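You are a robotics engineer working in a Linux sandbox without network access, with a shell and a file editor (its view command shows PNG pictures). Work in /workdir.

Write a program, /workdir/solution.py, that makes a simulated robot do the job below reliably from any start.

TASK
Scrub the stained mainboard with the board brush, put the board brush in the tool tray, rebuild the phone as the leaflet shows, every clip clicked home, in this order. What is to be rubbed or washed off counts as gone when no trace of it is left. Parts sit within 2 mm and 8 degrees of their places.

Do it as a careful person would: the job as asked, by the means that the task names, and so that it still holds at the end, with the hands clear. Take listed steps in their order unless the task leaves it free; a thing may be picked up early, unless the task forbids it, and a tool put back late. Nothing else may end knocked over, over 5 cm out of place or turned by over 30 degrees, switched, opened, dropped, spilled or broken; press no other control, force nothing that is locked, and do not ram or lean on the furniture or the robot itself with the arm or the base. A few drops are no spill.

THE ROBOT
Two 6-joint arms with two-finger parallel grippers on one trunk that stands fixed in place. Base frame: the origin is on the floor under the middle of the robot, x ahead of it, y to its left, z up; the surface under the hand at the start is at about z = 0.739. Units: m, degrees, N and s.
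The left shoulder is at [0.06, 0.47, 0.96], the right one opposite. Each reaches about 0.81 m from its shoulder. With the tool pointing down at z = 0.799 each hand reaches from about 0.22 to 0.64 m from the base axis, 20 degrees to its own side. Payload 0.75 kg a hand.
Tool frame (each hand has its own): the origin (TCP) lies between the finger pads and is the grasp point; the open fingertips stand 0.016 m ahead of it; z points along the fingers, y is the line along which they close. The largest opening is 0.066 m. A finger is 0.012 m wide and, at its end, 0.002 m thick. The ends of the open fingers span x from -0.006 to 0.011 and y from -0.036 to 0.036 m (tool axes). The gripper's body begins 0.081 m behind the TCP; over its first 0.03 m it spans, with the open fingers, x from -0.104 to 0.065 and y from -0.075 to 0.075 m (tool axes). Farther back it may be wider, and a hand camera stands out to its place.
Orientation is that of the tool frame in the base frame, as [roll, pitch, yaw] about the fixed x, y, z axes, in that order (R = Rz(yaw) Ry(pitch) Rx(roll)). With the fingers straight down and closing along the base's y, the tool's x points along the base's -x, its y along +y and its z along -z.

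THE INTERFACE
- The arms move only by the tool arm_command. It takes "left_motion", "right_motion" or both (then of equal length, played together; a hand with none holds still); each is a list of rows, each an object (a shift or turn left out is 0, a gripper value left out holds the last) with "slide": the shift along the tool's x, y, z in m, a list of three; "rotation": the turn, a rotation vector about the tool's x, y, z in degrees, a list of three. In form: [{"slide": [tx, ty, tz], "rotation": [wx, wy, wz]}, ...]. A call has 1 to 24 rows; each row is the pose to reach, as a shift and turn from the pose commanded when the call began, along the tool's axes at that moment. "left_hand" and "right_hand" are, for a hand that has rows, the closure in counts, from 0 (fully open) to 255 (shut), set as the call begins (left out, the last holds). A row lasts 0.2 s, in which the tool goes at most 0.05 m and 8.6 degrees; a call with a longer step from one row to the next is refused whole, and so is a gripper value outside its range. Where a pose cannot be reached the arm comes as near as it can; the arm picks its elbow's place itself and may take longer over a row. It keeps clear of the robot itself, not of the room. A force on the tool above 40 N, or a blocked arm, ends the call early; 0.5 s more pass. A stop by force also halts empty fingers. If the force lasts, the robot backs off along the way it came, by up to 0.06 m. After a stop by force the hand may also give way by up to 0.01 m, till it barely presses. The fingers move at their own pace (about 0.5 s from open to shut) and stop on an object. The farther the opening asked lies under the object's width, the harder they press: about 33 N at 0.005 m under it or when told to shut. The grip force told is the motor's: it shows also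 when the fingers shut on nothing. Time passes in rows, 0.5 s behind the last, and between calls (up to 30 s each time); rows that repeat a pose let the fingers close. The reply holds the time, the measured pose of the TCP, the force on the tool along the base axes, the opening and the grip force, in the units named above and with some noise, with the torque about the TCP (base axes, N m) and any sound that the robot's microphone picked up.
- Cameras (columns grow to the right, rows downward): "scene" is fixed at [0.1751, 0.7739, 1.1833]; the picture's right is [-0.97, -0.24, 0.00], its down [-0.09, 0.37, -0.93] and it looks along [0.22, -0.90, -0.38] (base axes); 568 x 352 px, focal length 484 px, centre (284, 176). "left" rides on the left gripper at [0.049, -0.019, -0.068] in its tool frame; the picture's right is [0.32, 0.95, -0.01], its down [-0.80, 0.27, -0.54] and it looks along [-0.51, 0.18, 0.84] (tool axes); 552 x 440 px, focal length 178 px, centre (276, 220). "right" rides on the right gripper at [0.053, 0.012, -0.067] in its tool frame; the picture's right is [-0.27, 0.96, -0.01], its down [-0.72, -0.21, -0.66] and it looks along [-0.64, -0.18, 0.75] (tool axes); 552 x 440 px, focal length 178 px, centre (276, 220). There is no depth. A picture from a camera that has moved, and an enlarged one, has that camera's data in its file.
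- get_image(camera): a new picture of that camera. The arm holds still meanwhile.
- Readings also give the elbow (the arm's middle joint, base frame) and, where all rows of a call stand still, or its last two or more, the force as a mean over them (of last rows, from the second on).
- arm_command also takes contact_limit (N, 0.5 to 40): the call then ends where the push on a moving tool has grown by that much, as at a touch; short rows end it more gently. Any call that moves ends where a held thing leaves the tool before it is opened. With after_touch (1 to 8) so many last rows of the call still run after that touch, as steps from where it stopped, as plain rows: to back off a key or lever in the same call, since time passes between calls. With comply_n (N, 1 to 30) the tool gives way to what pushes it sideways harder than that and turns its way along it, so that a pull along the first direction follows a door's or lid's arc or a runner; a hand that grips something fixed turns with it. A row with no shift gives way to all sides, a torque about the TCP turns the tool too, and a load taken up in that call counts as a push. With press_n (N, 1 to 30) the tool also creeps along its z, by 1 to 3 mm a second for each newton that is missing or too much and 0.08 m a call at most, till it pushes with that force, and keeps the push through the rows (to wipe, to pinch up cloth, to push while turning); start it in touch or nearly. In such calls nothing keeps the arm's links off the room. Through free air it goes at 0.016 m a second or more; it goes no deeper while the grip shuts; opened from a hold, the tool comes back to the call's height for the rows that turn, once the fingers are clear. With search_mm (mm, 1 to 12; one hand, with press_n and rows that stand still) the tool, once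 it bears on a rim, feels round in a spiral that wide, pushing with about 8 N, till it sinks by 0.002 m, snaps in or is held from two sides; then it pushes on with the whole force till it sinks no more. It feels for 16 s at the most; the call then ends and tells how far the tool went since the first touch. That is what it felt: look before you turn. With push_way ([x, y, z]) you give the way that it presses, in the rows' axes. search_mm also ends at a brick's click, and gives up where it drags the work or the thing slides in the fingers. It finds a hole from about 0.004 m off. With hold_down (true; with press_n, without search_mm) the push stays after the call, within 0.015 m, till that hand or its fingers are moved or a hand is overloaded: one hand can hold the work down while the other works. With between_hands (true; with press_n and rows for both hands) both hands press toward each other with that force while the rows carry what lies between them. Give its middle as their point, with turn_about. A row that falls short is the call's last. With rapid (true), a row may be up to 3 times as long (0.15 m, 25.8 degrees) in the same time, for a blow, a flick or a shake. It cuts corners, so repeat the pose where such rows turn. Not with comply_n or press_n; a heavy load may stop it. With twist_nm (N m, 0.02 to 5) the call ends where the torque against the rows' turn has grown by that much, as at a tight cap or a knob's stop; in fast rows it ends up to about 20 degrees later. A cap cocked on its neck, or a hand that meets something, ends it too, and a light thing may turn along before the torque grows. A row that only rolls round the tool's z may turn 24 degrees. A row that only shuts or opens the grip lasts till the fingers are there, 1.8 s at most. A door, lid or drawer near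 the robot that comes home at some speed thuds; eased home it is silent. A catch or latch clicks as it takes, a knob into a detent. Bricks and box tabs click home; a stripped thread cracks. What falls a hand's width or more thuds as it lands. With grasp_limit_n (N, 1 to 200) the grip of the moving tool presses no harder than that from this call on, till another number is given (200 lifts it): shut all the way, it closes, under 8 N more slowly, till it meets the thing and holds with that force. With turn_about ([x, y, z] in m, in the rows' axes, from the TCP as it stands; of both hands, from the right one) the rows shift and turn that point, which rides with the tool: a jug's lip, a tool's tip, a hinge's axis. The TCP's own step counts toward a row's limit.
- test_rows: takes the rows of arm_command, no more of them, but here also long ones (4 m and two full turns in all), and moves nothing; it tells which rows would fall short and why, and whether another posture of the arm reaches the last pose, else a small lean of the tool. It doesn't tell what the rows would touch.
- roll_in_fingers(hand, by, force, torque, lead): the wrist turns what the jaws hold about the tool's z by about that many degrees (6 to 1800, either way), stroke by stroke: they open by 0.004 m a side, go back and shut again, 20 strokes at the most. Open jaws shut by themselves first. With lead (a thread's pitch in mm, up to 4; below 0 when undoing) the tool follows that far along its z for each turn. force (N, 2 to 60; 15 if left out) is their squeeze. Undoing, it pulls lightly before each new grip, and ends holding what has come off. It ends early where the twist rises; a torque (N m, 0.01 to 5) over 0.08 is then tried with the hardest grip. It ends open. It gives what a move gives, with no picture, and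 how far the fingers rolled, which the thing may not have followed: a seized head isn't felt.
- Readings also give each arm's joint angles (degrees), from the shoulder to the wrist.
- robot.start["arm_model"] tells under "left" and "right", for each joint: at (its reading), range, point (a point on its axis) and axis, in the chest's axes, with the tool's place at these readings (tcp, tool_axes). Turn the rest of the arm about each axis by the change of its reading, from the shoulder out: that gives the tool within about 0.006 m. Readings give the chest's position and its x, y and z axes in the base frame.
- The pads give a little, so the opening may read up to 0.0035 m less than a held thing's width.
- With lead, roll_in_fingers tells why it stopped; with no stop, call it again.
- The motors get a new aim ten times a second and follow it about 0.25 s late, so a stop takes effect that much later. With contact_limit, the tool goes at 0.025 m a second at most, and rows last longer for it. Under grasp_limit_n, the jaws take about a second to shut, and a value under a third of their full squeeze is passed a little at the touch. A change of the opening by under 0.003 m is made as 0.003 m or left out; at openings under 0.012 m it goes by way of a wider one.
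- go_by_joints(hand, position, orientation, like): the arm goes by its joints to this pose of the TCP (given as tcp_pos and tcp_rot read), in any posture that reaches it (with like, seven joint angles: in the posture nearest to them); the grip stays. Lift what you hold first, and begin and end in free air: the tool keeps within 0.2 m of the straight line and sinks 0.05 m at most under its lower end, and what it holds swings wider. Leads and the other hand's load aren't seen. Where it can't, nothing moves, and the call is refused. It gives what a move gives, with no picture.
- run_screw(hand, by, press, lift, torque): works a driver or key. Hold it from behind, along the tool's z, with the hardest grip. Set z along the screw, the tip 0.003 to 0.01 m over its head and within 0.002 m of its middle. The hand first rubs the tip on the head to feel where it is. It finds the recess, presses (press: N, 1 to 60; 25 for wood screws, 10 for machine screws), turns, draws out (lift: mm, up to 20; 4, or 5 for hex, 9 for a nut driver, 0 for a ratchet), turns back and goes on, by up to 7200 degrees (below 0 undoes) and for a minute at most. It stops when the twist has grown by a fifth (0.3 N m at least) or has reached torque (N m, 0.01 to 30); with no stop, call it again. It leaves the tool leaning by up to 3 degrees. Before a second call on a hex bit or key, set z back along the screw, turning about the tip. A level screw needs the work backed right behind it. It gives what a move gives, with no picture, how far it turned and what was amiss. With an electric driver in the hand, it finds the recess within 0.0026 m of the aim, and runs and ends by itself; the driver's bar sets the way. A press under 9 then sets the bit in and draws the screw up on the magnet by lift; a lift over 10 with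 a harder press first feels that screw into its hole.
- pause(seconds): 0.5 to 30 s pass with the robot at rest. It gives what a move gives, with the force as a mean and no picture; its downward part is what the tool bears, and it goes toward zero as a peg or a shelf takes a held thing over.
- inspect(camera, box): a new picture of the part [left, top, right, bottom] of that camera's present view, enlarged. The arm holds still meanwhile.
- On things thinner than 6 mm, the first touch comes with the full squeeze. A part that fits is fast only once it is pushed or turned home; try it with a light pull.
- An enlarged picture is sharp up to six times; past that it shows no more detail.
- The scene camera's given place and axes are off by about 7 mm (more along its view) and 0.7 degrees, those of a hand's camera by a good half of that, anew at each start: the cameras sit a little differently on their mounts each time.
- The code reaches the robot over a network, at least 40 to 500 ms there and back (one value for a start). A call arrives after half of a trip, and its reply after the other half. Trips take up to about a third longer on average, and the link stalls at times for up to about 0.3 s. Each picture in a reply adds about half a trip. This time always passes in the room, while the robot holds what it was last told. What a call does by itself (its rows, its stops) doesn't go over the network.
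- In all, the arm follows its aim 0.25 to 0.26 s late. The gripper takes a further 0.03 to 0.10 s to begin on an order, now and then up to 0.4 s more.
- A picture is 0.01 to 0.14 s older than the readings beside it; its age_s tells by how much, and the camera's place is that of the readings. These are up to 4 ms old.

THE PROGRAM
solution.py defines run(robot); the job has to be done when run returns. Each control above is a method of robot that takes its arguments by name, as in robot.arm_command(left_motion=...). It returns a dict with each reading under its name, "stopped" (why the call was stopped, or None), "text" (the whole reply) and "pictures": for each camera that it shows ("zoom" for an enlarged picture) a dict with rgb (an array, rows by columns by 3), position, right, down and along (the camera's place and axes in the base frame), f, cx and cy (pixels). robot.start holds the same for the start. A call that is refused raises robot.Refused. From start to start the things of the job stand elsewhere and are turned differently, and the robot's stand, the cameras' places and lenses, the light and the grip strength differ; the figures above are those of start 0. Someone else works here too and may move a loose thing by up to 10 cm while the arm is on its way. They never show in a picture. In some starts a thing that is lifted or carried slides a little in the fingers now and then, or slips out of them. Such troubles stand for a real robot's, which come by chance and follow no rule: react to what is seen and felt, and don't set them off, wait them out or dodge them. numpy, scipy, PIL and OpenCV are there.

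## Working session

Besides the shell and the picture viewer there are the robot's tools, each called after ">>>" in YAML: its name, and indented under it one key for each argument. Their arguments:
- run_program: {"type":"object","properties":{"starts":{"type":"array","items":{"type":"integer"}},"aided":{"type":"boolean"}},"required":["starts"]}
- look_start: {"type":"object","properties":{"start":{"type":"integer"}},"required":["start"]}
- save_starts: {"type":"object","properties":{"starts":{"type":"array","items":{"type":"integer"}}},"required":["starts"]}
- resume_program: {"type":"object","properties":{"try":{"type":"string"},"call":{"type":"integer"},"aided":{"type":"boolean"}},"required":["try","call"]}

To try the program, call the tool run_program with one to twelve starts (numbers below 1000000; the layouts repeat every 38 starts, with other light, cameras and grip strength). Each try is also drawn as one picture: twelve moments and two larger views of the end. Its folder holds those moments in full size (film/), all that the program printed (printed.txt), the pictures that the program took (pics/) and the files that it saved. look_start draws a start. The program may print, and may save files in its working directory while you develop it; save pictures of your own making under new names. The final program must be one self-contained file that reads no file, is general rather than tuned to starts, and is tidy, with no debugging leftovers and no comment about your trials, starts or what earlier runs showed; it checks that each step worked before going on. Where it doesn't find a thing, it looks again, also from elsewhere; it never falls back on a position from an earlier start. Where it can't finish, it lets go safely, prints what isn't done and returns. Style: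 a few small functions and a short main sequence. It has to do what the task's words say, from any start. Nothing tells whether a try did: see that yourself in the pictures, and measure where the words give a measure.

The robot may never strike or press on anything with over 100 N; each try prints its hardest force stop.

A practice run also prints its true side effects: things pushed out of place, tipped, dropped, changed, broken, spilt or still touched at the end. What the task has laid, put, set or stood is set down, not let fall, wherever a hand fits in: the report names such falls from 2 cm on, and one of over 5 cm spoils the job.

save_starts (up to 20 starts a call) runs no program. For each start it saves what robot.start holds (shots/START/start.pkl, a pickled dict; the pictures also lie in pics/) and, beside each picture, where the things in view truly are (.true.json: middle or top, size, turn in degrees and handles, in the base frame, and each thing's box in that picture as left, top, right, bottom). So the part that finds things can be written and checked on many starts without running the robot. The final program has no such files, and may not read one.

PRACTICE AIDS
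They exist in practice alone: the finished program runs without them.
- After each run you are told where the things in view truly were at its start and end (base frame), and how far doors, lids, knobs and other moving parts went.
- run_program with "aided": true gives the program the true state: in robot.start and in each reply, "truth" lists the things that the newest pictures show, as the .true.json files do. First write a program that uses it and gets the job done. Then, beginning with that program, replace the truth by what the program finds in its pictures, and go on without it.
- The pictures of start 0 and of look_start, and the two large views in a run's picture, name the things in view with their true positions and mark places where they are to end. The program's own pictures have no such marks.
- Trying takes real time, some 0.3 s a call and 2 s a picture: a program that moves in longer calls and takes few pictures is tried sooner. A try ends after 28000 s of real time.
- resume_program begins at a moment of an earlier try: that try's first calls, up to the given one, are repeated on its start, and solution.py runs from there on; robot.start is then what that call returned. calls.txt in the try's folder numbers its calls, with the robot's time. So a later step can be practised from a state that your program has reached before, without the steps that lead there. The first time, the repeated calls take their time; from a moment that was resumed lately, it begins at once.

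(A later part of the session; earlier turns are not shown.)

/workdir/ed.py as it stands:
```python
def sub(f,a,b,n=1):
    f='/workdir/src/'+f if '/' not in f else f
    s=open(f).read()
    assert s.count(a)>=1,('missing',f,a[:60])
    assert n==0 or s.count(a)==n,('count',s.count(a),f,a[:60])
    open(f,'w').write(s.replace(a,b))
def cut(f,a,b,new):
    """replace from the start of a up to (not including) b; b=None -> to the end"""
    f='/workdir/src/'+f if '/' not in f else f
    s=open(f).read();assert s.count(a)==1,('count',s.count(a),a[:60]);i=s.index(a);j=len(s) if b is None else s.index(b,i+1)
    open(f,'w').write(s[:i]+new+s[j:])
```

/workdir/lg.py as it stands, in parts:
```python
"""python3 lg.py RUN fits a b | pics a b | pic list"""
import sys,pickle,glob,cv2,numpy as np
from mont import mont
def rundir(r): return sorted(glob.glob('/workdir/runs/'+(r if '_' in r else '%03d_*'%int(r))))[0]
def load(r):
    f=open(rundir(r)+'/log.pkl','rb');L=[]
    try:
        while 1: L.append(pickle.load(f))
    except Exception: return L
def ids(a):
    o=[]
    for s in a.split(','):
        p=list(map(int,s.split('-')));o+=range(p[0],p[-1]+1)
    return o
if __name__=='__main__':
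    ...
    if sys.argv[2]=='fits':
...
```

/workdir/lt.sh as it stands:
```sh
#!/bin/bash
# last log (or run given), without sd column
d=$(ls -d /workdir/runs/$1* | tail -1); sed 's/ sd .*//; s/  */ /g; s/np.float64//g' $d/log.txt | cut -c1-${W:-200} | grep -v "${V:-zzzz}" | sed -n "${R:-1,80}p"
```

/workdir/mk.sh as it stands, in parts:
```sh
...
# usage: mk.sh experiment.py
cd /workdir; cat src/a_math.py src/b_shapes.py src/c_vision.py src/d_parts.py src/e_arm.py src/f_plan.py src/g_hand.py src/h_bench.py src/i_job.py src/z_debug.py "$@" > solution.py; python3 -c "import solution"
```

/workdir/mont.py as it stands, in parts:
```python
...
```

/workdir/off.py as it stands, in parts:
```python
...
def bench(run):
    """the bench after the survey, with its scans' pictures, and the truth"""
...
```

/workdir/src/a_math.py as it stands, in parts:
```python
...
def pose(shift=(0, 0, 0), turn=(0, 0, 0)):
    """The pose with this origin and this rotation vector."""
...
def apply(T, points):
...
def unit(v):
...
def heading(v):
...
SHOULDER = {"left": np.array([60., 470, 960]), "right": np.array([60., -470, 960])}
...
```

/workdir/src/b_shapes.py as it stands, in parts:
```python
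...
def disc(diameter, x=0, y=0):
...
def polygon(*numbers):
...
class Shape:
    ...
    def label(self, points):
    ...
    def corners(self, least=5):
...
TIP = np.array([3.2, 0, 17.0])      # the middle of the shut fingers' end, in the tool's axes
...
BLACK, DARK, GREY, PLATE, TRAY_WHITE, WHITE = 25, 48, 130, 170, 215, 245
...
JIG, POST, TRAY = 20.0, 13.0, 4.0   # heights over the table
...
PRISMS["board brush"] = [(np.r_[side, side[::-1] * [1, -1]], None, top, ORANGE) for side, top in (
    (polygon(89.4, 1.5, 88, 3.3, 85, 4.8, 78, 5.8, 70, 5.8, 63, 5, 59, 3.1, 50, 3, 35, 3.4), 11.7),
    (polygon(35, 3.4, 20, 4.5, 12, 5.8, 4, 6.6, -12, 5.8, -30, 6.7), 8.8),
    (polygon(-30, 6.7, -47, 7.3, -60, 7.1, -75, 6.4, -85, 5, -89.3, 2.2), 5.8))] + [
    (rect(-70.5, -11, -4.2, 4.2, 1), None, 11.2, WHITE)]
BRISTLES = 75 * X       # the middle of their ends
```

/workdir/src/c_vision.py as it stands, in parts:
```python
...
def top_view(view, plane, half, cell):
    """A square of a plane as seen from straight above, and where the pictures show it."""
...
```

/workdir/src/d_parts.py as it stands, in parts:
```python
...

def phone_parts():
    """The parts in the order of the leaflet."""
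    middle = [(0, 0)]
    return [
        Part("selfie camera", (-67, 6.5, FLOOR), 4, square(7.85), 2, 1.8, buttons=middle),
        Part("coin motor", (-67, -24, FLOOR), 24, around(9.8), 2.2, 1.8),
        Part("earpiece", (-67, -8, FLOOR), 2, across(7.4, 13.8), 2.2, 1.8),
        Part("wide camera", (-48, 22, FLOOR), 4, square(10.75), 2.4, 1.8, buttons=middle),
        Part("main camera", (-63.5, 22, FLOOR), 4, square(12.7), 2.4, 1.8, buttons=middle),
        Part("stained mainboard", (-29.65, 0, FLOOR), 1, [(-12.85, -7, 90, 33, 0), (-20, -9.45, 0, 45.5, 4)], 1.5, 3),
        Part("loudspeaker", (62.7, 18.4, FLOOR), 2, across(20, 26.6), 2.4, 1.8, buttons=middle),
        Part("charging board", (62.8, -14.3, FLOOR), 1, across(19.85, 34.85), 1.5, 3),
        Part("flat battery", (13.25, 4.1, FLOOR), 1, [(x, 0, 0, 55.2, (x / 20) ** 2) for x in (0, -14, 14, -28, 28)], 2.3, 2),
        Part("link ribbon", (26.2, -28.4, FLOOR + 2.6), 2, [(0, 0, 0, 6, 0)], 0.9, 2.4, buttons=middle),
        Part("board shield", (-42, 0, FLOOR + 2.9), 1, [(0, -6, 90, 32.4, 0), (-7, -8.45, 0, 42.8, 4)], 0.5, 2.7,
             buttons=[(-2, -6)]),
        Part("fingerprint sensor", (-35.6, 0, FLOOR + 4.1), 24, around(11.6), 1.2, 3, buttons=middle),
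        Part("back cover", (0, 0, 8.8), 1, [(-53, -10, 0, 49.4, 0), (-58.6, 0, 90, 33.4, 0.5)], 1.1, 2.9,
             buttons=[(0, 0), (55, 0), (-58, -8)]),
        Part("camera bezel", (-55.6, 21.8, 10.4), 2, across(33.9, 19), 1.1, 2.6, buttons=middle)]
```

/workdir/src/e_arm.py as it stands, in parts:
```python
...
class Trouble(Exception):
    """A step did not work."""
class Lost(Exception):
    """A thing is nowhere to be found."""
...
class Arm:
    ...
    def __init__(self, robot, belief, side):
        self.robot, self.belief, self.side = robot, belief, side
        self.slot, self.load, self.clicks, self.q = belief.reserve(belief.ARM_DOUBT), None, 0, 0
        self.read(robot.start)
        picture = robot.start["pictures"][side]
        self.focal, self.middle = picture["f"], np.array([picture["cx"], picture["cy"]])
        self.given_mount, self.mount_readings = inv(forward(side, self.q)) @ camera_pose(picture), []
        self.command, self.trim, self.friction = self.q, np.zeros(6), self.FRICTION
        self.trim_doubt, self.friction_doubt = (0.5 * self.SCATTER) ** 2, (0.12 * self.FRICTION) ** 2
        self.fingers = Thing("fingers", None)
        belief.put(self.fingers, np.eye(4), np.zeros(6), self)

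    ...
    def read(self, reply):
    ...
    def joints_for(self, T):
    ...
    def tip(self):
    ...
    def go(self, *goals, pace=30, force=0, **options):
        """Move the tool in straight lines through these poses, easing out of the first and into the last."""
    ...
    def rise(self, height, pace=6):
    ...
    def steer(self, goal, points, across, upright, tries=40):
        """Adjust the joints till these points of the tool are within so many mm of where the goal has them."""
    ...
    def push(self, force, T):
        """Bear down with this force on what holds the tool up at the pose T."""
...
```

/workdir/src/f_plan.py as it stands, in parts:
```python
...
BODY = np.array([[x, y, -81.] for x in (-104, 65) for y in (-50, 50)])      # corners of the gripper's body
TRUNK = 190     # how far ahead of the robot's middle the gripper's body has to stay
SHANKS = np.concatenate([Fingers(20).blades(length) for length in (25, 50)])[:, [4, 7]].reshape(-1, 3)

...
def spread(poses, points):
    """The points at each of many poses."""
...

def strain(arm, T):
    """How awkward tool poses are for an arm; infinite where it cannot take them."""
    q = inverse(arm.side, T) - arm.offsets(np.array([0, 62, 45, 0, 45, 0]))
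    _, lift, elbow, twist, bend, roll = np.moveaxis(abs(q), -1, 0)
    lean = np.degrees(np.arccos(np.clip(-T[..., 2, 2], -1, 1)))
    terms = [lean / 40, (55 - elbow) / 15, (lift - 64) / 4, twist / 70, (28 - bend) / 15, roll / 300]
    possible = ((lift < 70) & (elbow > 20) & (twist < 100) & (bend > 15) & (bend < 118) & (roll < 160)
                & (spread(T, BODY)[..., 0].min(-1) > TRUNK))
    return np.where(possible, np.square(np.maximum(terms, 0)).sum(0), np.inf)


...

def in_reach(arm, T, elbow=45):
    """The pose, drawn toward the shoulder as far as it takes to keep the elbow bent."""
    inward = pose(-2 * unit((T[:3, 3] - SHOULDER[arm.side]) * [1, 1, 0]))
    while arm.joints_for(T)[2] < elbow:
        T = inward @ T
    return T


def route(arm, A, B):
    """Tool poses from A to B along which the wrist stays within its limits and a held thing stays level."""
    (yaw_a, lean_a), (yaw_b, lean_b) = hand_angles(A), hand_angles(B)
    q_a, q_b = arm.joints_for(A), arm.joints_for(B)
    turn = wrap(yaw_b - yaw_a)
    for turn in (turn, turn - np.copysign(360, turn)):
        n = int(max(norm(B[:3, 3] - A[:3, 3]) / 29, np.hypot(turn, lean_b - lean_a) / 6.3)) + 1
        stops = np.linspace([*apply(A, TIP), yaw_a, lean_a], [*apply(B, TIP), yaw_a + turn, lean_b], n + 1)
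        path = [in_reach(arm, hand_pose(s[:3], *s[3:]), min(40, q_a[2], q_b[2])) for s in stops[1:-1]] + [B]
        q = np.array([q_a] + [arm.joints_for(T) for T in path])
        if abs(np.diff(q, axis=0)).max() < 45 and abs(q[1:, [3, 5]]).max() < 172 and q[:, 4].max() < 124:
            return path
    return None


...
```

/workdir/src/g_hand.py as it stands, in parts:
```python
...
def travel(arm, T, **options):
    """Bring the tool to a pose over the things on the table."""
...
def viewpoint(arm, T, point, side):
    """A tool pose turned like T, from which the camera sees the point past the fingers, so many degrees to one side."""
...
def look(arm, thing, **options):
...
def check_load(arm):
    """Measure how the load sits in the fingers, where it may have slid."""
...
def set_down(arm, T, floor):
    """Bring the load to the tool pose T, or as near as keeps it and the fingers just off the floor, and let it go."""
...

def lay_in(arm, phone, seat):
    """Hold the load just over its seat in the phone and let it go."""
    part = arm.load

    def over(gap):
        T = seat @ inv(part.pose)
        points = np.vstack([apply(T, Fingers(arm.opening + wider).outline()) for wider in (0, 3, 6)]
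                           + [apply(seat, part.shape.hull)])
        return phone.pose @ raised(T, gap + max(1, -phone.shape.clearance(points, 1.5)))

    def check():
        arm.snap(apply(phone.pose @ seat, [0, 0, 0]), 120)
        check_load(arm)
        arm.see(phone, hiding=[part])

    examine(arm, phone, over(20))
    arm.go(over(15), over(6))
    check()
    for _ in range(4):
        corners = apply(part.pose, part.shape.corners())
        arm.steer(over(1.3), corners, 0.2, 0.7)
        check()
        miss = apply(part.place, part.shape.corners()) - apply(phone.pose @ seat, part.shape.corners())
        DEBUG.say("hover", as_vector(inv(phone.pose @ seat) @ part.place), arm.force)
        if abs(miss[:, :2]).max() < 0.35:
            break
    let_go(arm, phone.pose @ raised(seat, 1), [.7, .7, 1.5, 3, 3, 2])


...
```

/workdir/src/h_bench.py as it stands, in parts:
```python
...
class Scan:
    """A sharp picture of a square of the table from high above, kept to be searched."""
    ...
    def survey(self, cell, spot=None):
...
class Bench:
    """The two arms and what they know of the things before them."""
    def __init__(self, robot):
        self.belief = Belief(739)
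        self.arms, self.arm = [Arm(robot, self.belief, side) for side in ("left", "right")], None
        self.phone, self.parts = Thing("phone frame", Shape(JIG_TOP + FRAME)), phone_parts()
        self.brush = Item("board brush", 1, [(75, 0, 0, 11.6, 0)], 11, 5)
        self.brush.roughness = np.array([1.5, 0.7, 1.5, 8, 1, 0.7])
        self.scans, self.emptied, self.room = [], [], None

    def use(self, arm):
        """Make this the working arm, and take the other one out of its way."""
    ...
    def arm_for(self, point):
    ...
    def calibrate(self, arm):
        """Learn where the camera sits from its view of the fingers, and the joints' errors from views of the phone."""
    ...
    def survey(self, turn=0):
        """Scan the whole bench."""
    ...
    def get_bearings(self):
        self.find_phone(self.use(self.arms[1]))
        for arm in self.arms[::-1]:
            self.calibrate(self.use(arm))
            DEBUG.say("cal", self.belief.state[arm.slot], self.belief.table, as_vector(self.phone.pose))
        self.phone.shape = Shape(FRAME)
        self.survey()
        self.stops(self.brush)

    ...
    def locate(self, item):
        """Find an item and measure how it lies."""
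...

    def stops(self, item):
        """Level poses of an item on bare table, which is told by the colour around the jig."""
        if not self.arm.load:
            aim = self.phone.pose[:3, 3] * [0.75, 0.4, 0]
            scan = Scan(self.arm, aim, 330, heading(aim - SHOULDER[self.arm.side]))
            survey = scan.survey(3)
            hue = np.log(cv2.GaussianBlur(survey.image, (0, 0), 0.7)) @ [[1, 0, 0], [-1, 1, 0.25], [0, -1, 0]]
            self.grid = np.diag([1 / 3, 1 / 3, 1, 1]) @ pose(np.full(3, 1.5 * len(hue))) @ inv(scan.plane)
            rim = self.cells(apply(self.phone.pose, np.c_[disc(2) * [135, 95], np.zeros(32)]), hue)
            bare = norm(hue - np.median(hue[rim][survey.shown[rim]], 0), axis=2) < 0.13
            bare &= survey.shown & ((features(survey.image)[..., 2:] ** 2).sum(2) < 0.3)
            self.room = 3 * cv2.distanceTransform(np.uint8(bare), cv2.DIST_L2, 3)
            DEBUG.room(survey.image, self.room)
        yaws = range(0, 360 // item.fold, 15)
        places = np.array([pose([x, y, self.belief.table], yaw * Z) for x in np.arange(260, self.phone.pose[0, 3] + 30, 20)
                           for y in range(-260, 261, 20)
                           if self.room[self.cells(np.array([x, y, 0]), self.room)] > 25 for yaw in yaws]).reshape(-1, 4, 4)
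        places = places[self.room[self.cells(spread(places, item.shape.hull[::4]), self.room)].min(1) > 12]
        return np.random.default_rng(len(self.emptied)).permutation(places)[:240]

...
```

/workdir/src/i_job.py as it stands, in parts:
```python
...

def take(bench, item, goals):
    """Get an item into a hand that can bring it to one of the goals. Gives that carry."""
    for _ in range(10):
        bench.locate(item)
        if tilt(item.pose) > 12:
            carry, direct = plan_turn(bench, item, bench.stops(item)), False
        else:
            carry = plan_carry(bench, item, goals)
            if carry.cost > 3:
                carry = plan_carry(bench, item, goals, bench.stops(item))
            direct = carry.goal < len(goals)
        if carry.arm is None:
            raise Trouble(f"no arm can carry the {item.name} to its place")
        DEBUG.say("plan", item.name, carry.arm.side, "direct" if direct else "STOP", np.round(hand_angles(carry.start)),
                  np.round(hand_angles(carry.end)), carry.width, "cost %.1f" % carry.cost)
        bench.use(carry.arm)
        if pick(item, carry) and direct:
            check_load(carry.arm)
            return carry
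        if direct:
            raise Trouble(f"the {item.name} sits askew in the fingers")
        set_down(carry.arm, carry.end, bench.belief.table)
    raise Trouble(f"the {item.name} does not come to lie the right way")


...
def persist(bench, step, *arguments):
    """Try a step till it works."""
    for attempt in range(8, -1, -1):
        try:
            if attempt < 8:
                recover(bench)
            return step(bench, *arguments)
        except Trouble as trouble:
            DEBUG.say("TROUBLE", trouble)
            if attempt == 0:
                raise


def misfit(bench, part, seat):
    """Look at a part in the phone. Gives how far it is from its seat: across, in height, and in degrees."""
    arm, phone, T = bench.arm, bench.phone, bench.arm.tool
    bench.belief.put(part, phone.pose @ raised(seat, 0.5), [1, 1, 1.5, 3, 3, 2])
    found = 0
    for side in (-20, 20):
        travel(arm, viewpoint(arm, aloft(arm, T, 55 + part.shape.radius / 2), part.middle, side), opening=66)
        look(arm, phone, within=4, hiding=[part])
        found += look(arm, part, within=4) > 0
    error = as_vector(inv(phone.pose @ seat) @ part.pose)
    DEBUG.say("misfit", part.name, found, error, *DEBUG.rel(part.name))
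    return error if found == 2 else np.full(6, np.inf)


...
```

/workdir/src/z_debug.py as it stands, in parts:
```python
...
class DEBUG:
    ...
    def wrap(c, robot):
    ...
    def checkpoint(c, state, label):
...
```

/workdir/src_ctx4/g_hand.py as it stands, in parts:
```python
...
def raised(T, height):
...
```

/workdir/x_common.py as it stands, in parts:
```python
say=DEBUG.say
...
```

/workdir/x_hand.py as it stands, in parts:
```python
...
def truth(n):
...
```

```bash
cd /workdir && V='steer' R=1,70 W=230 ./lt.sh 033
```

```text
[270 276s] INSPECT 20 board brush h280 score 1.35 like 0.68 [285.7 -30.9 2.7] off 4 tilt 2 yaw -112 true [285. -37.] 0 -112.0
[276 286s] INSPECT 21 board brush h134 score 1.42 like 0.73 [286.1 -31.6 2. ] off 1 tilt 1 yaw -111 true [285. -37.] 0 -112.0
[276 286s] plan board brush left direct [-111. 25.] [-37. 22.] 11.6 cost 1.0
[280 292s] fit 22 pic 111 l board brush q 0.65 s 0.9 [ 0.57 -0.01 0.29 -4.28 -0.62 0.68]
[284 297s] fit 23 pic 113 l board brush q 0.49 s 2.2 [ 0.41 2.16 -0.16 7.79 0.75 -1.09]
[287 301s] fit 24 pic 114 l board brush q 0.67 s 2.3 [ 0.61 1.17 -2.94 5.87 -0.78 -0.76]
[290 305s] fit 25 pic 115 l board brush q 0.68 s 2.3 [ 0.64 1.26 -2.19 9.5 -0.57 -0.41]
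[290 305s] before [ 0.55 -0.14 -0.52 -0.35 -0.25 -0.7 ] [ 4.2 -9.6 -3.1]
[291 308s] opening 9.5 11.6
[293 308s] fit 26 pic 116 l board brush held q 0.67 s 2.8 [-0.3 2.42 -1.14 13.37 0.34 1.44]
[296 312s] fit 27 pic 117 l board brush held q 0.72 s 2.3 [-0.39 1.1 -1.62 14.15 -0.26 0.19]
[300 319s] fit 28 pic 118 l stained mainboard q 0.69 s 2.3 [-1.81 -4.92 -0.24 0.06 -0.06 -0.09]
[300 319s] photo 118 0.6866572049555978 [470.05 149.05 748.18 0.01 -0.11 -99.48]
[305 332s] lane 0 3 tip-B [ 1.7 -2.9 8.4] [ 1.9 -3.4 10.7] F[ 0. -0. 7.] [-10. -1.3 10.6] F[11. 1. -4.]
[308 334s] fit 29 pic 119 l board brush held q 0.73 s 3.0 [-0.75 1.65 -1.14 18.29 -0.64 -0.13]
[308 334s] slid [-0.17 0.67 -0.12 1.04 -0.44 -0.04] 9.1
[311 338s] fit 30 pic 120 l stained mainboard q 0.63 s 3.6 [-0.63 0.17 -0.64 0.14 -0.1 0.02]
[311 338s] photo 120 0.6254193735710846 [470.06 149.18 747.93 0.01 -0.21 -99.49]
[317 356s] lane 0 3 tip-B [ 1.9 -3.4 8. ] [ 3.8 -2.2 11. ] F[-0. 0. 7.] [-9.3 -3.1 11.2] F[11. -1. -4.] [10.1 -3.2 11.1] F[-12. 0. 9.]
[320 358s] fit 31 pic 121 l board brush held q 0.74 s 1.9 [-1.02 0.37 -0.9 13.52 -0.27 -0.39]
[320 358s] slid [-0.22 0.14 -0.11 0.98 -0.18 -0.14] 9.1
[323 362s] fit 32 pic 122 l stained mainboard q 0.65 s 4.3 [ 1.14 0.87 -0.07 0.09 0. 0.02]
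[323 362s] photo 122 0.6533121640068729 [470.11 149.14 747.87 0.06 -0.19 -99.44]
[329 380s] lane -8 3 tip-B [ 2.1 -3.2 7.9] [ 3.6 -10.4 11. ] F[-1. -1. 7.] [ -9.2 -11.8 11.2] F[10. -2. -4.] [ 10.4 -11.2 11.2] F[-12. 0. 10.]
[332 382s] fit 33 pic 123 l board brush held q 0.73 s 1.9 [-1.15 0.23 -0.71 13.78 -0.26 -0.12]
[332 382s] slid [-0.24 0.09 -0.1 1.2 -0.17 -0.04] 9.1
[335 386s] fit 34 pic 124 l stained mainboard q 0.64 s 1.7 [ 0.22 0.3 -0.12 0.04 0. 0.09]
[335 386s] photo 124 0.6388687867791953 [470.09 149.14 747.8 0.1 -0.18 -99.41]
[340 403s] lane 8 5 tip-B [ 2.4 -3. 7.8] [ 1.9 4.9 11.6] F[-3. 0. 5.] [-8.3 4.9 11.5] F[11. -1. -2.] [ 7.6 5.4 11.2] F[-15. -0. 13.]
[343 405s] fit 35 pic 125 l board brush held q 0.74 s 2.0 [-0.74 0.41 -1.36 14.12 -0.46 0.03]
[343 405s] slid [-0.14 0.15 -0.21 1.41 -0.32 0.01] 9.1
[346 409s] fit 36 pic 126 l stained mainboard q 0.64 s 3.3 [-0.29 -0.06 0.23 -0.12 0.13 -0.19]
[346 409s] photo 126 0.6353429088962244 [470.11 149.12 747.89 0.07 -0.16 -99.42]
[351 426s] lane 0 5 tip-B [ 2.6 -3. 7.7] [ 2.2 -3. 11.2] F[-1. -1. 10.] [-9.2 -3.2 11.4] F[11. -1. -2.] [ 8.7 -3.6 11.2] F[-14. -1. 12.]
[354 428s] fit 37 pic 127 l board brush held q 0.76 s 1.6 [-0.91 -0.17 -1.19 10.77 -0.39 0.04]
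[354 428s] slid [-0.17 -0.06 -0.2 1.17 -0.27 0.01] 9.1
[357 432s] fit 38 pic 128 l stained mainboard q 0.65 s 1.8 [-0.02 0.18 0.27 -0.11 0.04 0.02]
[357 432s] photo 128 0.654632528497828 [470.12 149.11 747.94 0.07 -0.14 -99.42]
[379 446s] keepout left 66 0 0 250(180) 240(171) 200(134) 150(89)
[395 446s] keepout left 66 0 70 230(168) 210(146) 180(113) 150(81)
[411 446s] keepout left 66 -50 0 250(181) 240(172) 200(135) 150(90)
[427 446s] keepout left 66 200 0 250(173) 240(164) 200(127) 150(83)
[447 471s] keepout right 66 -450 0 240(173) 230(162) 180(110) 150(78)
[463 471s] keepout right 66 -450 90 250(189) 240(178) 220(157) 160(89)
[479 471s] keepout right 66 -450 150 270(151) 250(131) 210(91) 150(32)
[495 471s] keepout right 66 -250 45 240(179) 240(179) 150(62) 150(62)
[511 471s] keepout right 66 -100 0 250(177) 240(168) 150(86) 150(86)
[528 494s] keepout right 0 -450 0 240(173) 230(162) 180(110) 150(78)
[544 494s] keepout right 0 -450 90 250(189) 240(178) 200(135) 150(77)
[560 494s] keepout right 0 -450 150 270(151) 250(131) 190(71) 150(32)
[576 494s] keepout right 0 -250 45 210(140) 200(127) 150(62) 150(62)
[592 494s] keepout right 0 -100 0 210(140) 200(131) 150(86) 150(86)
```

```bash
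cd /workdir && python3 lg.py 033 pics 115,117,118,120,122,124,126,128 0.7
```

```text
(no output)
```

View /workdir/v/a.png

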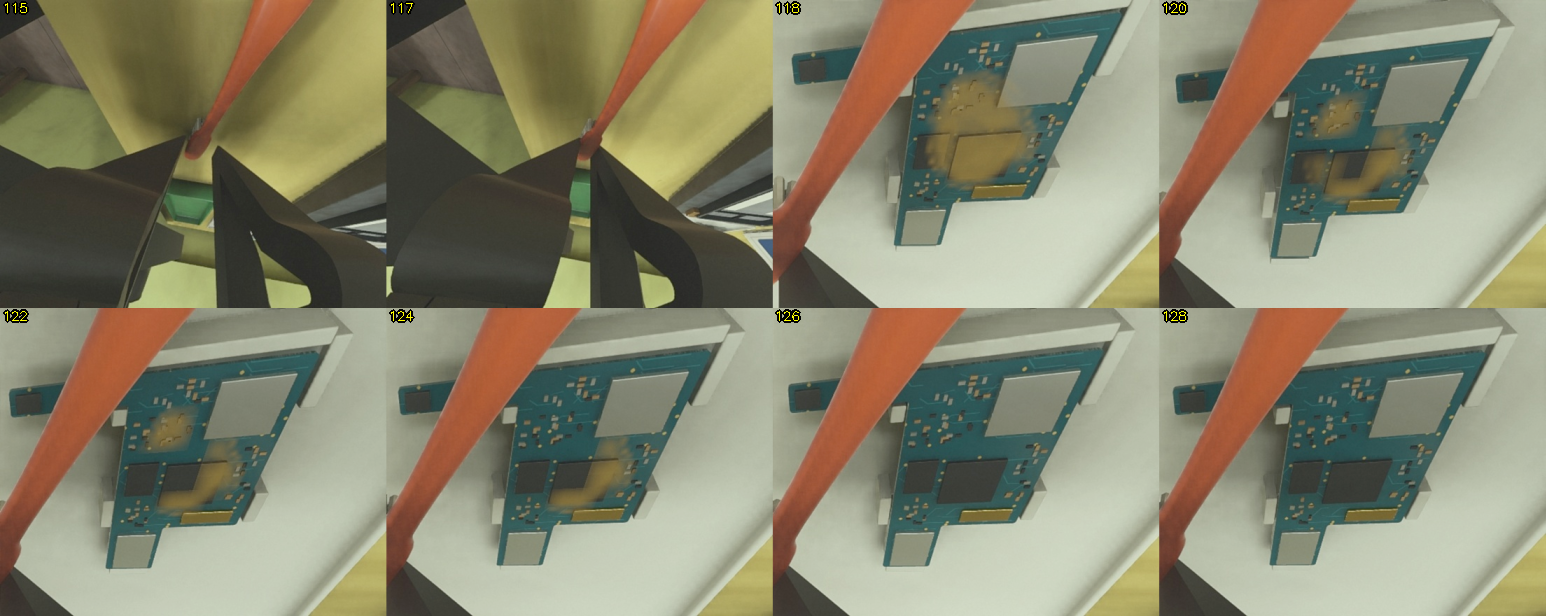

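```bash
cd /workdir
python3 - <<'E'
from ed import *
sub('b_shapes.py','3.4), 11.7)','3.4), 13.5)');sub('b_shapes.py','6.7), 8.8)','6.7), 10.6)');sub('b_shapes.py','2.2), 5.8)','2.2), 7.6)');sub('b_shapes.py','None, 11.2, WHITE','None, 13, WHITE')
sub('b_shapes.py','BRISTLES = 75 * X       # the middle of their ends','''BRISTLES = pose(75 * X, -3 * Y)     # their ends, in the brush's axes
BOARD_MIDDLE = np.array([-12.5, -8.5, 3.1])''')
sub('d_parts.py','def phone_parts','''HEAD_GRIP, HANDLE_GRIPS = [(75, 0, 0, 10.2, 0)], [(x, 0, 0, 11, abs(x + 15) / 60) for x in (-55, -15, 15, 45)]


def phone_parts''')
sub('h_bench.py','[(75, 0, 0, 11.6, 0)], 11, 5)','HEAD_GRIP, 11, 5)')
cut('f_plan.py','BODY = ','SHANKS =','''BODY = np.c_[polygon(65, 25, 0, 50, -104, 25, -104, -25, 0, -50, 65, -25), np.full(6, -81)]    # the gripper's corners
''')
sub('f_plan.py','''def strain(arm, T):''','''def off_trunk(T):
    """How far the gripper's body stays from the robot's own at these tool poses."""
    return (spread(T, BODY) @ [1, 0, 0.3]).min(-1) - 434


def strain(arm, T):''')
cut('f_plan.py','    terms = [lean / 40','    return np.where(possible','''    terms = [lean / 40, (55 - elbow) / 15, (lift - 64) / 4, twist / 70, (28 - bend) / 15, roll / 300, 1 - off_trunk(T) / 35]
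    possible = (lift < 70) & (elbow > 20) & (twist < 100) & (bend > 15) & (bend < 118) & (roll < 160) & (terms[-1] < 1)
''')
cut('f_plan.py','def in_reach','def route','''def in_reach(arm, T, elbow=45):
    """The pose, shifted as far as it takes to keep the hand over the bench and the elbow bent."""
    T = pose([max(0, 25 - off_trunk(T)), max(0, arm.fence - T[1, 3]), 0]) @ T
    inward = pose(-2 * unit((T[:3, 3] - SHOULDER[arm.side]) * [T[0, 3] > 330, 1, 0]))
    while arm.joints_for(T)[2] < elbow:
        T = inward @ T
    return T


''')
sub('e_arm.py','''        self.read(robot.start)
''','''        self.fence = SHOULDER["right"][1]       # how far to the right it goes of its own accord
        self.read(robot.start)
''')
sub('h_bench.py','''            self.calibrate(self.use(arm))
''','''            self.calibrate(self.use(arm))
            arm.fence = self.phone.pose[1, 3] - 420
''')
sub('h_bench.py','''    def stops(self, item):''','''    def find_tool_tray(self):
        """The pose of the floor of the long green tray, and its length and width."""
        for shift in ((-170, -170), (-170, -270), (-170, -50), (-70, -170), (-170, 150), (0, -300)):
            aim = np.maximum(self.phone.pose[:3, 3] + [*shift, 0], [280, -np.inf, 0])
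            scan = Scan(self.arm_for(aim), aim, 330, heading(aim - SHOULDER[self.arm.side]))
            red, green, blue = cv2.split(np.log(scan.survey(1).image))
            mask = cv2.morphologyEx(np.uint8((green > red + 0.3) & (green > blue + 0.15)), cv2.MORPH_OPEN, np.ones((3, 3)))
            for contour in cv2.findContours(mask, cv2.RETR_EXTERNAL, cv2.CHAIN_APPROX_SIMPLE)[0]:
                centre, size, yaw = cv2.minAreaRect(contour)
                if 195 < max(size) < 280 and 45 < min(size) < 90:
                    centre = apply(scan.plane, [*np.subtract(centre, len(mask) / 2), TRAY - POST])
                    DEBUG.say("tray", centre, np.round(size), round(yaw), DEBUG.truth.get("tool tray"))
                    return pose(centre, (yaw + 90 * (size[1] > size[0])) * Z), np.array([max(size), min(size)])
        raise Lost("the tool tray is nowhere to be seen")

    def stops(self, item):''')
sub('i_job.py','''def misfit(bench''','''def stains(arm, board, T):
    """Look at the board past the brush from two sides. Gives the points of it that are brown."""
    points = []
    for side in (-30, 30):
        travel(arm, viewpoint(arm, T, apply(board.pose, BOARD_MIDDLE), side))
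        if look(arm, board, within=8, hiding=[arm.load]):
            image, shown = top_view(arm.view, inv(arm.eye) @ board.pose @ pose(2.5 * Z), 33, 0.5)
            red, green, blue = cv2.split(np.log(image))
            grid = np.dstack(np.meshgrid(*2 * [np.arange(-33, 33, 0.5)]))
            open_board = np.all([board.shape.label(grid + shift) == 1 for shift in disc(3)[::4]], 0)
            brown = shown & open_board & (green > blue + 0.3) & (abs(red - green - 0.17) < 0.22)
            points.append(grid[cv2.blur(np.float32(brown), (5, 5)) > 0.5])
    DEBUG.say("stains", [len(p) for p in points])
    if not points:
        raise Trouble(f"the {board.name} is not where it was")
    return np.concatenate(points)


def scrub(bench, board):
    """Brush the board till no stain shows, and lay the brush back."""
    brush = bench.brush
    bench.locate(board)
    middle = apply(board.pose, BOARD_MIDDLE)
    yaw = heading(min((middle - shoulder for shoulder in SHOULDER.values()), key=norm))
    carry = take(bench, brush, [pose(middle, yaw * Z) @ inv(BRISTLES)])
    stains(carry.arm, board, carry.end)
    spot, width = BOARD_MIDDLE, 26
    for _ in range(4):
        rub(carry.arm, pose(apply(board.pose, spot), yaw * Z), width)
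        left = stains(carry.arm, board, carry.end)
        if not len(left):
            return set_down(carry.arm, carry.start, bench.belief.table)
        spot, width = np.r_[left.mean(0), spot[2]], 14
    raise Trouble(f"the stain does not come off the {board.name}")


def stow(bench, brush):
    """Put the brush in the tool tray."""
    brush.grips, brush.waist = HANDLE_GRIPS, 8
    tray, _ = bench.find_tool_tray()
    carry = take(bench, brush, [tray @ pose(y * Y, yaw * Z) for y in (-5, 0, 5) for yaw in (0, 180)])
    set_down(carry.arm, carry.end, tray[2, 3])
    tray, size = bench.find_tool_tray()
    bench.locate(brush)
    if (abs(apply(inv(tray) @ brush.pose, brush.shape.corners())) > [*size / 2, 8]).any():
        raise Trouble(f"the {brush.name} does not lie in the tool tray")


def misfit(bench''')
sub('g_hand.py','''def lay_in(arm''','''def rub(arm, spot, width):
    """Stroke the held brush to and fro along the x of the pose spot, working across this width."""
    held = inv(arm.load.pose @ BRISTLES)
    T = spot @ pose(-width / 2 * Y) @ held
    travel(arm, raised(T, 10), opening=0, grasp_limit_n=200)
    arm.steer(raised(T, 6), [TIP], 1.5, 2, 6)
    arm.rise(-9, pace=3)
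    arm.push(3, arm.tool)
    spot = raised(spot, arm.tip[2] - apply(T, TIP)[2])
    floor = arm.tip[2] - 3
    strokes = [spot @ pose([9 * (-1) ** k, y, 0]) @ held
               for k, y in enumerate(np.arange(-width / 2 - 2, width / 2 + 4, 0.5).clip(-width / 2, width / 2 + 1))]
    for k in range(0, len(strokes), 7):
        arm.go(*strokes[k:k + 7], pace=7, force=3)
        DEBUG.say("  rub", apply(inv(spot) @ arm.load.place, BRISTLES[:3, 3]), arm.force, arm.opening)
        if arm.tip[2] < floor or arm.opening < 5:
            raise Trouble(f"the {arm.load.name} gives way in the fingers")
    arm.rise(12, pace=4)
    check_load(arm)


def lay_in(arm''')
sub('i_job.py','''    for attempt in range(8, -1, -1):
        try:
            if attempt < 8:
''','''    for attempt in range(TRIES):
        try:
            if attempt:
''')
sub('i_job.py','if attempt == 0:','if attempt == TRIES - 1:')
sub('i_job.py','''def take(bench''','''TRIES = 4


def take(bench''')
E
cat > x10.py <<'E'

import traceback
def main(robot):
    b=Bench(robot);b.get_bearings()
    steps=[(scrub,b.parts[5]),(stow,b.brush)]+[(install,p) for p in b.parts]
    for k,(f,p) in enumerate(steps):
        DEBUG.checkpoint((b,k),'%d %s cpu %d'%(k,p.name,time.process_time()))
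        persist(b,f,p)
    DEBUG.checkpoint((b,99),'end')
def run(robot):
    try: main(DEBUG.wrap(robot))
    except Exception: say(traceback.format_exc())
E
./mk.sh x_common.py x10.py
```

```text
(no output)
```

>>> run_program:
  starts: [35,36,0,6]
  aided: true

```text
start 35: the program ran to its end; ended at 615 s after 415 calls; force stops 0; side effects: board brush is still touched; picture: runs/034_start35/film.png
truly, at the start (base frame, m): board brush middle [0.285, -0.037, 0.74], turned -112.0 degrees; stained mainboard middle [0.471, 0.143, 0.746], turned -100.0 degrees; tool tray top [0.224, -0.307, 0.736], turned -99.0 degrees; earpiece middle [0.561, -0.005, 0.747], turned -100.0 degrees; charging board middle [0.497, 0.065, 0.747], turned 86.0 degrees; flat battery middle [0.386, -0.388, 0.747], turned -96.0 degrees; wide camera middle [0.465, 0.001, 0.739], turned 36.0 degrees; loudspeaker middle [0.434, 0.07, 0.747], turned -116.0 degrees; link ribbon middle [0.305, -0.376, 0.746], turned 84.0 degrees; board shield middle [0.321, -0.494, 0.746], turned 62.0 degrees; fingerprint sensor middle [0.429, 0.016, 0.746], turned 88.0 degrees; back cover middle [0.457, -0.449, 0.749], turned 76.0 degrees; camera bezel middle [0.387, -0.5, 0.746], turned 77.0 degrees; small parts tray middle [0.507, 0.086, 0.739], turned -100.0 degrees; phone frame middle [0.414, -0.167, 0.756], turned -88.0 degrees; phone jig middle [0.414, -0.167, 0.745], turned -88.0 degrees
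truly, at the end (base frame, m): board brush middle [0.26, -0.004, 0.763], turned -107.0 degrees; stained mainboard middle [0.471, 0.143, 0.746], turned -100.0 degrees; earpiece middle [0.562, -0.005, 0.747], turned -100.0 degrees; coin motor middle [0.571, 0.047, 0.747], turned 96.0 degrees; charging board middle [0.497, 0.065, 0.747], turned 86.0 degrees; flat battery middle [0.386, -0.388, 0.747], turned -96.0 degrees; wide camera middle [0.465, 0.001, 0.739], turned 36.0 degrees; selfie camera middle [0.502, 0.007, 0.747], turned 65.0 degrees; loudspeaker middle [0.435, 0.07, 0.747], turned -116.0 degrees; link ribbon middle [0.305, -0.376, 0.746], turned 84.0 degrees; board shield middle [0.321, -0.494, 0.746], turned 62.0 degrees; fingerprint sensor middle [0.429, 0.016, 0.746], turned 88.0 degrees; back cover middle [0.457, -0.449, 0.749], turned 76.0 degrees; camera bezel middle [0.387, -0.5, 0.746], turned 77.0 degrees; phone frame middle [0.414, -0.167, 0.756], turned -88.0 degrees; phone jig middle [0.414, -0.167, 0.745], turned -88.0 degrees

start 36: the program ran to its end; ended at 487 s after 408 calls; force stops 0; side effects: board brush is still touched; picture: runs/034_start36/film.png
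truly, at the start (base frame, m): board brush middle [0.294, 0.141, 0.752], turned -71.0 degrees; stained mainboard middle [0.403, 0.383, 0.759], turned -81.0 degrees; tool tray top [0.35, -0.09, 0.748], turned -78.0 degrees; charging board middle [0.458, 0.316, 0.759], turned -66.0 degrees; flat battery middle [0.532, -0.136, 0.759], turned 81.0 degrees; wide camera middle [0.373, 0.448, 0.757], turned 52.0 degrees; loudspeaker middle [0.395, 0.308, 0.759], turned -56.0 degrees; link ribbon middle [0.453, -0.137, 0.758], turned 93.0 degrees; board shield middle [0.494, -0.242, 0.758], turned 88.0 degrees; fingerprint sensor middle [0.401, 0.251, 0.758], turned -81.0 degrees; back cover middle [0.614, -0.186, 0.761], turned 83.0 degrees; camera bezel middle [0.551, -0.243, 0.758], turned 85.0 degrees; tool tray middle [0.35, -0.09, 0.755], turned -78.0 degrees; phone frame middle [0.474, 0.069, 0.769], turned -105.0 degrees; phone jig middle [0.474, 0.069, 0.757], turned -105.0 degrees; small parts tray middle [0.456, 0.341, 0.752], turned -81.0 degrees
truly, at the end (base frame, m): board brush middle [0.345, 0.14, 0.775], turned -60.0 degrees; stained mainboard middle [0.404, 0.382, 0.759], turned -81.0 degrees; tool tray top [0.35, -0.09, 0.748], turned -78.0 degrees; charging board middle [0.458, 0.316, 0.759], turned -66.0 degrees; flat battery middle [0.532, -0.136, 0.759], turned 81.0 degrees; main camera middle [0.545, 0.198, 0.747], turned 24.0 degrees; wide camera middle [0.373, 0.448, 0.757], turned 52.0 degrees; loudspeaker middle [0.396, 0.308, 0.759], turned -56.0 degrees; link ribbon middle [0.453, -0.137, 0.758], turned 93.0 degrees; board shield middle [0.494, -0.242, 0.758], turned 88.0 degrees; back cover middle [0.614, -0.186, 0.761], turned 83.0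 degrees; camera bezel middle [0.551, -0.243, 0.758], turned 85.0 degrees; phone frame middle [0.474, 0.069, 0.769], turned -105.0 degrees; phone jig middle [0.474, 0.069, 0.757], turned -105.0 degrees; small parts tray middle [0.456, 0.341, 0.752], turned -81.0 degrees; tool tray middle [0.35, -0.09, 0.755], turned -78.0 degrees

start 0: the program ran to its end; ended at 519 s after 426 calls; force stops 0; side effects: board brush is still touched; picture: runs/034_start0/film.png
truly, at the start (base frame, m): board brush middle [0.334, 0.058, 0.747], turned -104.0 degrees; stained mainboard middle [0.502, 0.229, 0.754], turned -98.0 degrees; tool tray top [0.283, -0.249, 0.743], turned -96.0 degrees; earpiece middle [0.599, 0.087, 0.754], turned 102.0 degrees; charging board middle [0.53, 0.153, 0.754], turned -121.0 degrees; flat battery middle [0.47, -0.299, 0.754], turned 73.0 degrees; main camera middle [0.381, 0.182, 0.742], turned 140.0 degrees; wide camera middle [0.459, 0.216, 0.746], turned -111.0 degrees; loudspeaker middle [0.468, 0.155, 0.754], turned 76.0 degrees; link ribbon middle [0.391, -0.28, 0.753], turned -104.0 degrees; board shield middle [0.387, -0.385, 0.753], turned 49.0 degrees; fingerprint sensor middle [0.463, 0.106, 0.753], turned 73.0 degrees; back cover middle [0.525, -0.374, 0.756], turned 71.0 degrees; camera bezel middle [0.451, -0.403, 0.753], turned -118.0 degrees; phone frame middle [0.477, -0.075, 0.764], turned -39.0 degrees; phone jig middle [0.477, -0.075, 0.752], turned -39.0 degrees
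truly, at the end (base frame, m): board brush middle [0.421, -0.16, 0.771], turned 151.0 degrees; stained mainboard middle [0.502, 0.23, 0.754], turned -98.0 degrees; tool tray top [0.283, -0.249, 0.743], turned -96.0 degrees; earpiece middle [0.599, 0.087, 0.754], turned 102.0 degrees; charging board middle [0.531, 0.153, 0.754], turned -121.0 degrees; flat battery middle [0.47, -0.299, 0.754], turned 73.0 degrees; main camera middle [0.381, 0.182, 0.742], turned 140.0 degrees; wide camera middle [0.46, 0.216, 0.746], turned -111.0 degrees; loudspeaker middle [0.469, 0.155, 0.754], turned 76.0 degrees; link ribbon middle [0.391, -0.28, 0.753], turned -104.0 degrees; board shield middle [0.387, -0.385, 0.753], turned 49.0 degrees; back cover middle [0.525, -0.374, 0.756], turned 71.0 degrees; phone frame middle [0.477, -0.075, 0.764], turned -39.0 degrees; phone jig middle [0.477, -0.075, 0.752], turned -39.0 degrees; tool tray middle [0.283, -0.249, 0.749], turned -96.0 degrees; large parts tray middle [0.458, -0.352, 0.748], turned -104.0 degrees

start 6: the program ran to its end; ended at 667 s after 423 calls; force stops 0; side effects: board brush is still touched; picture: runs/034_start6/film.png
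truly, at the start (base frame, m): board brush middle [0.297, 0.164, 0.746], turned -87.0 degrees; stained mainboard middle [0.393, 0.324, 0.753], turned -68.0 degrees; tool tray top [0.363, -0.141, 0.742], turned -81.0 degrees; charging board middle [0.455, 0.266, 0.754], turned -58.0 degrees; flat battery middle [0.543, -0.145, 0.754], turned -76.0 degrees; main camera middle [0.252, 0.15, 0.742], turned -59.0 degrees; wide camera middle [0.318, 0.267, 0.742], turned -46.0 degrees; loudspeaker middle [0.403, 0.244, 0.754], turned -43.0 degrees; link ribbon middle [0.458, -0.152, 0.752], turned 98.0 degrees; board shield middle [0.502, -0.262, 0.752], turned 127.0 degrees; fingerprint sensor middle [0.422, 0.2, 0.753], turned 109.0 degrees; back cover middle [0.631, -0.193, 0.755], turned 92.0 degrees; camera bezel middle [0.573, -0.254, 0.752], turned 76.0 degrees; phone frame middle [0.486, 0.045, 0.763], turned -78.0 degrees; phone jig middle [0.486, 0.045, 0.752], turned -78.0 degrees; tool tray middle [0.363, -0.141, 0.748], turned -81.0 degrees
truly, at the end (base frame, m): board brush middle [0.374, 0.018, 0.766], turned -60.0 degrees; stained mainboard middle [0.392, 0.324, 0.753], turned -68.0 degrees; tool tray top [0.363, -0.141, 0.742], turned -81.0 degrees; charging board middle [0.455, 0.266, 0.754], turned -58.0 degrees; flat battery middle [0.543, -0.145, 0.754], turned -76.0 degrees; main camera middle [0.252, 0.15, 0.742], turned -59.0 degrees; wide camera middle [0.318, 0.267, 0.742], turned -46.0 degrees; loudspeaker middle [0.404, 0.244, 0.754], turned -43.0 degrees; link ribbon middle [0.458, -0.152, 0.752], turned 98.0 degrees; board shield middle [0.502, -0.262, 0.752], turned 127.0 degrees; fingerprint sensor middle [0.423, 0.2, 0.753], turned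 109.0 degrees; back cover middle [0.631, -0.193, 0.755], turned 92.0 degrees; camera bezel middle [0.573, -0.254, 0.752], turned 76.0 degrees; phone frame middle [0.486, 0.045, 0.763], turned -78.0 degrees; phone jig middle [0.486, 0.045, 0.752], turned -78.0 degrees; tool tray middle [0.363, -0.141, 0.748], turned -81.0 degrees
```

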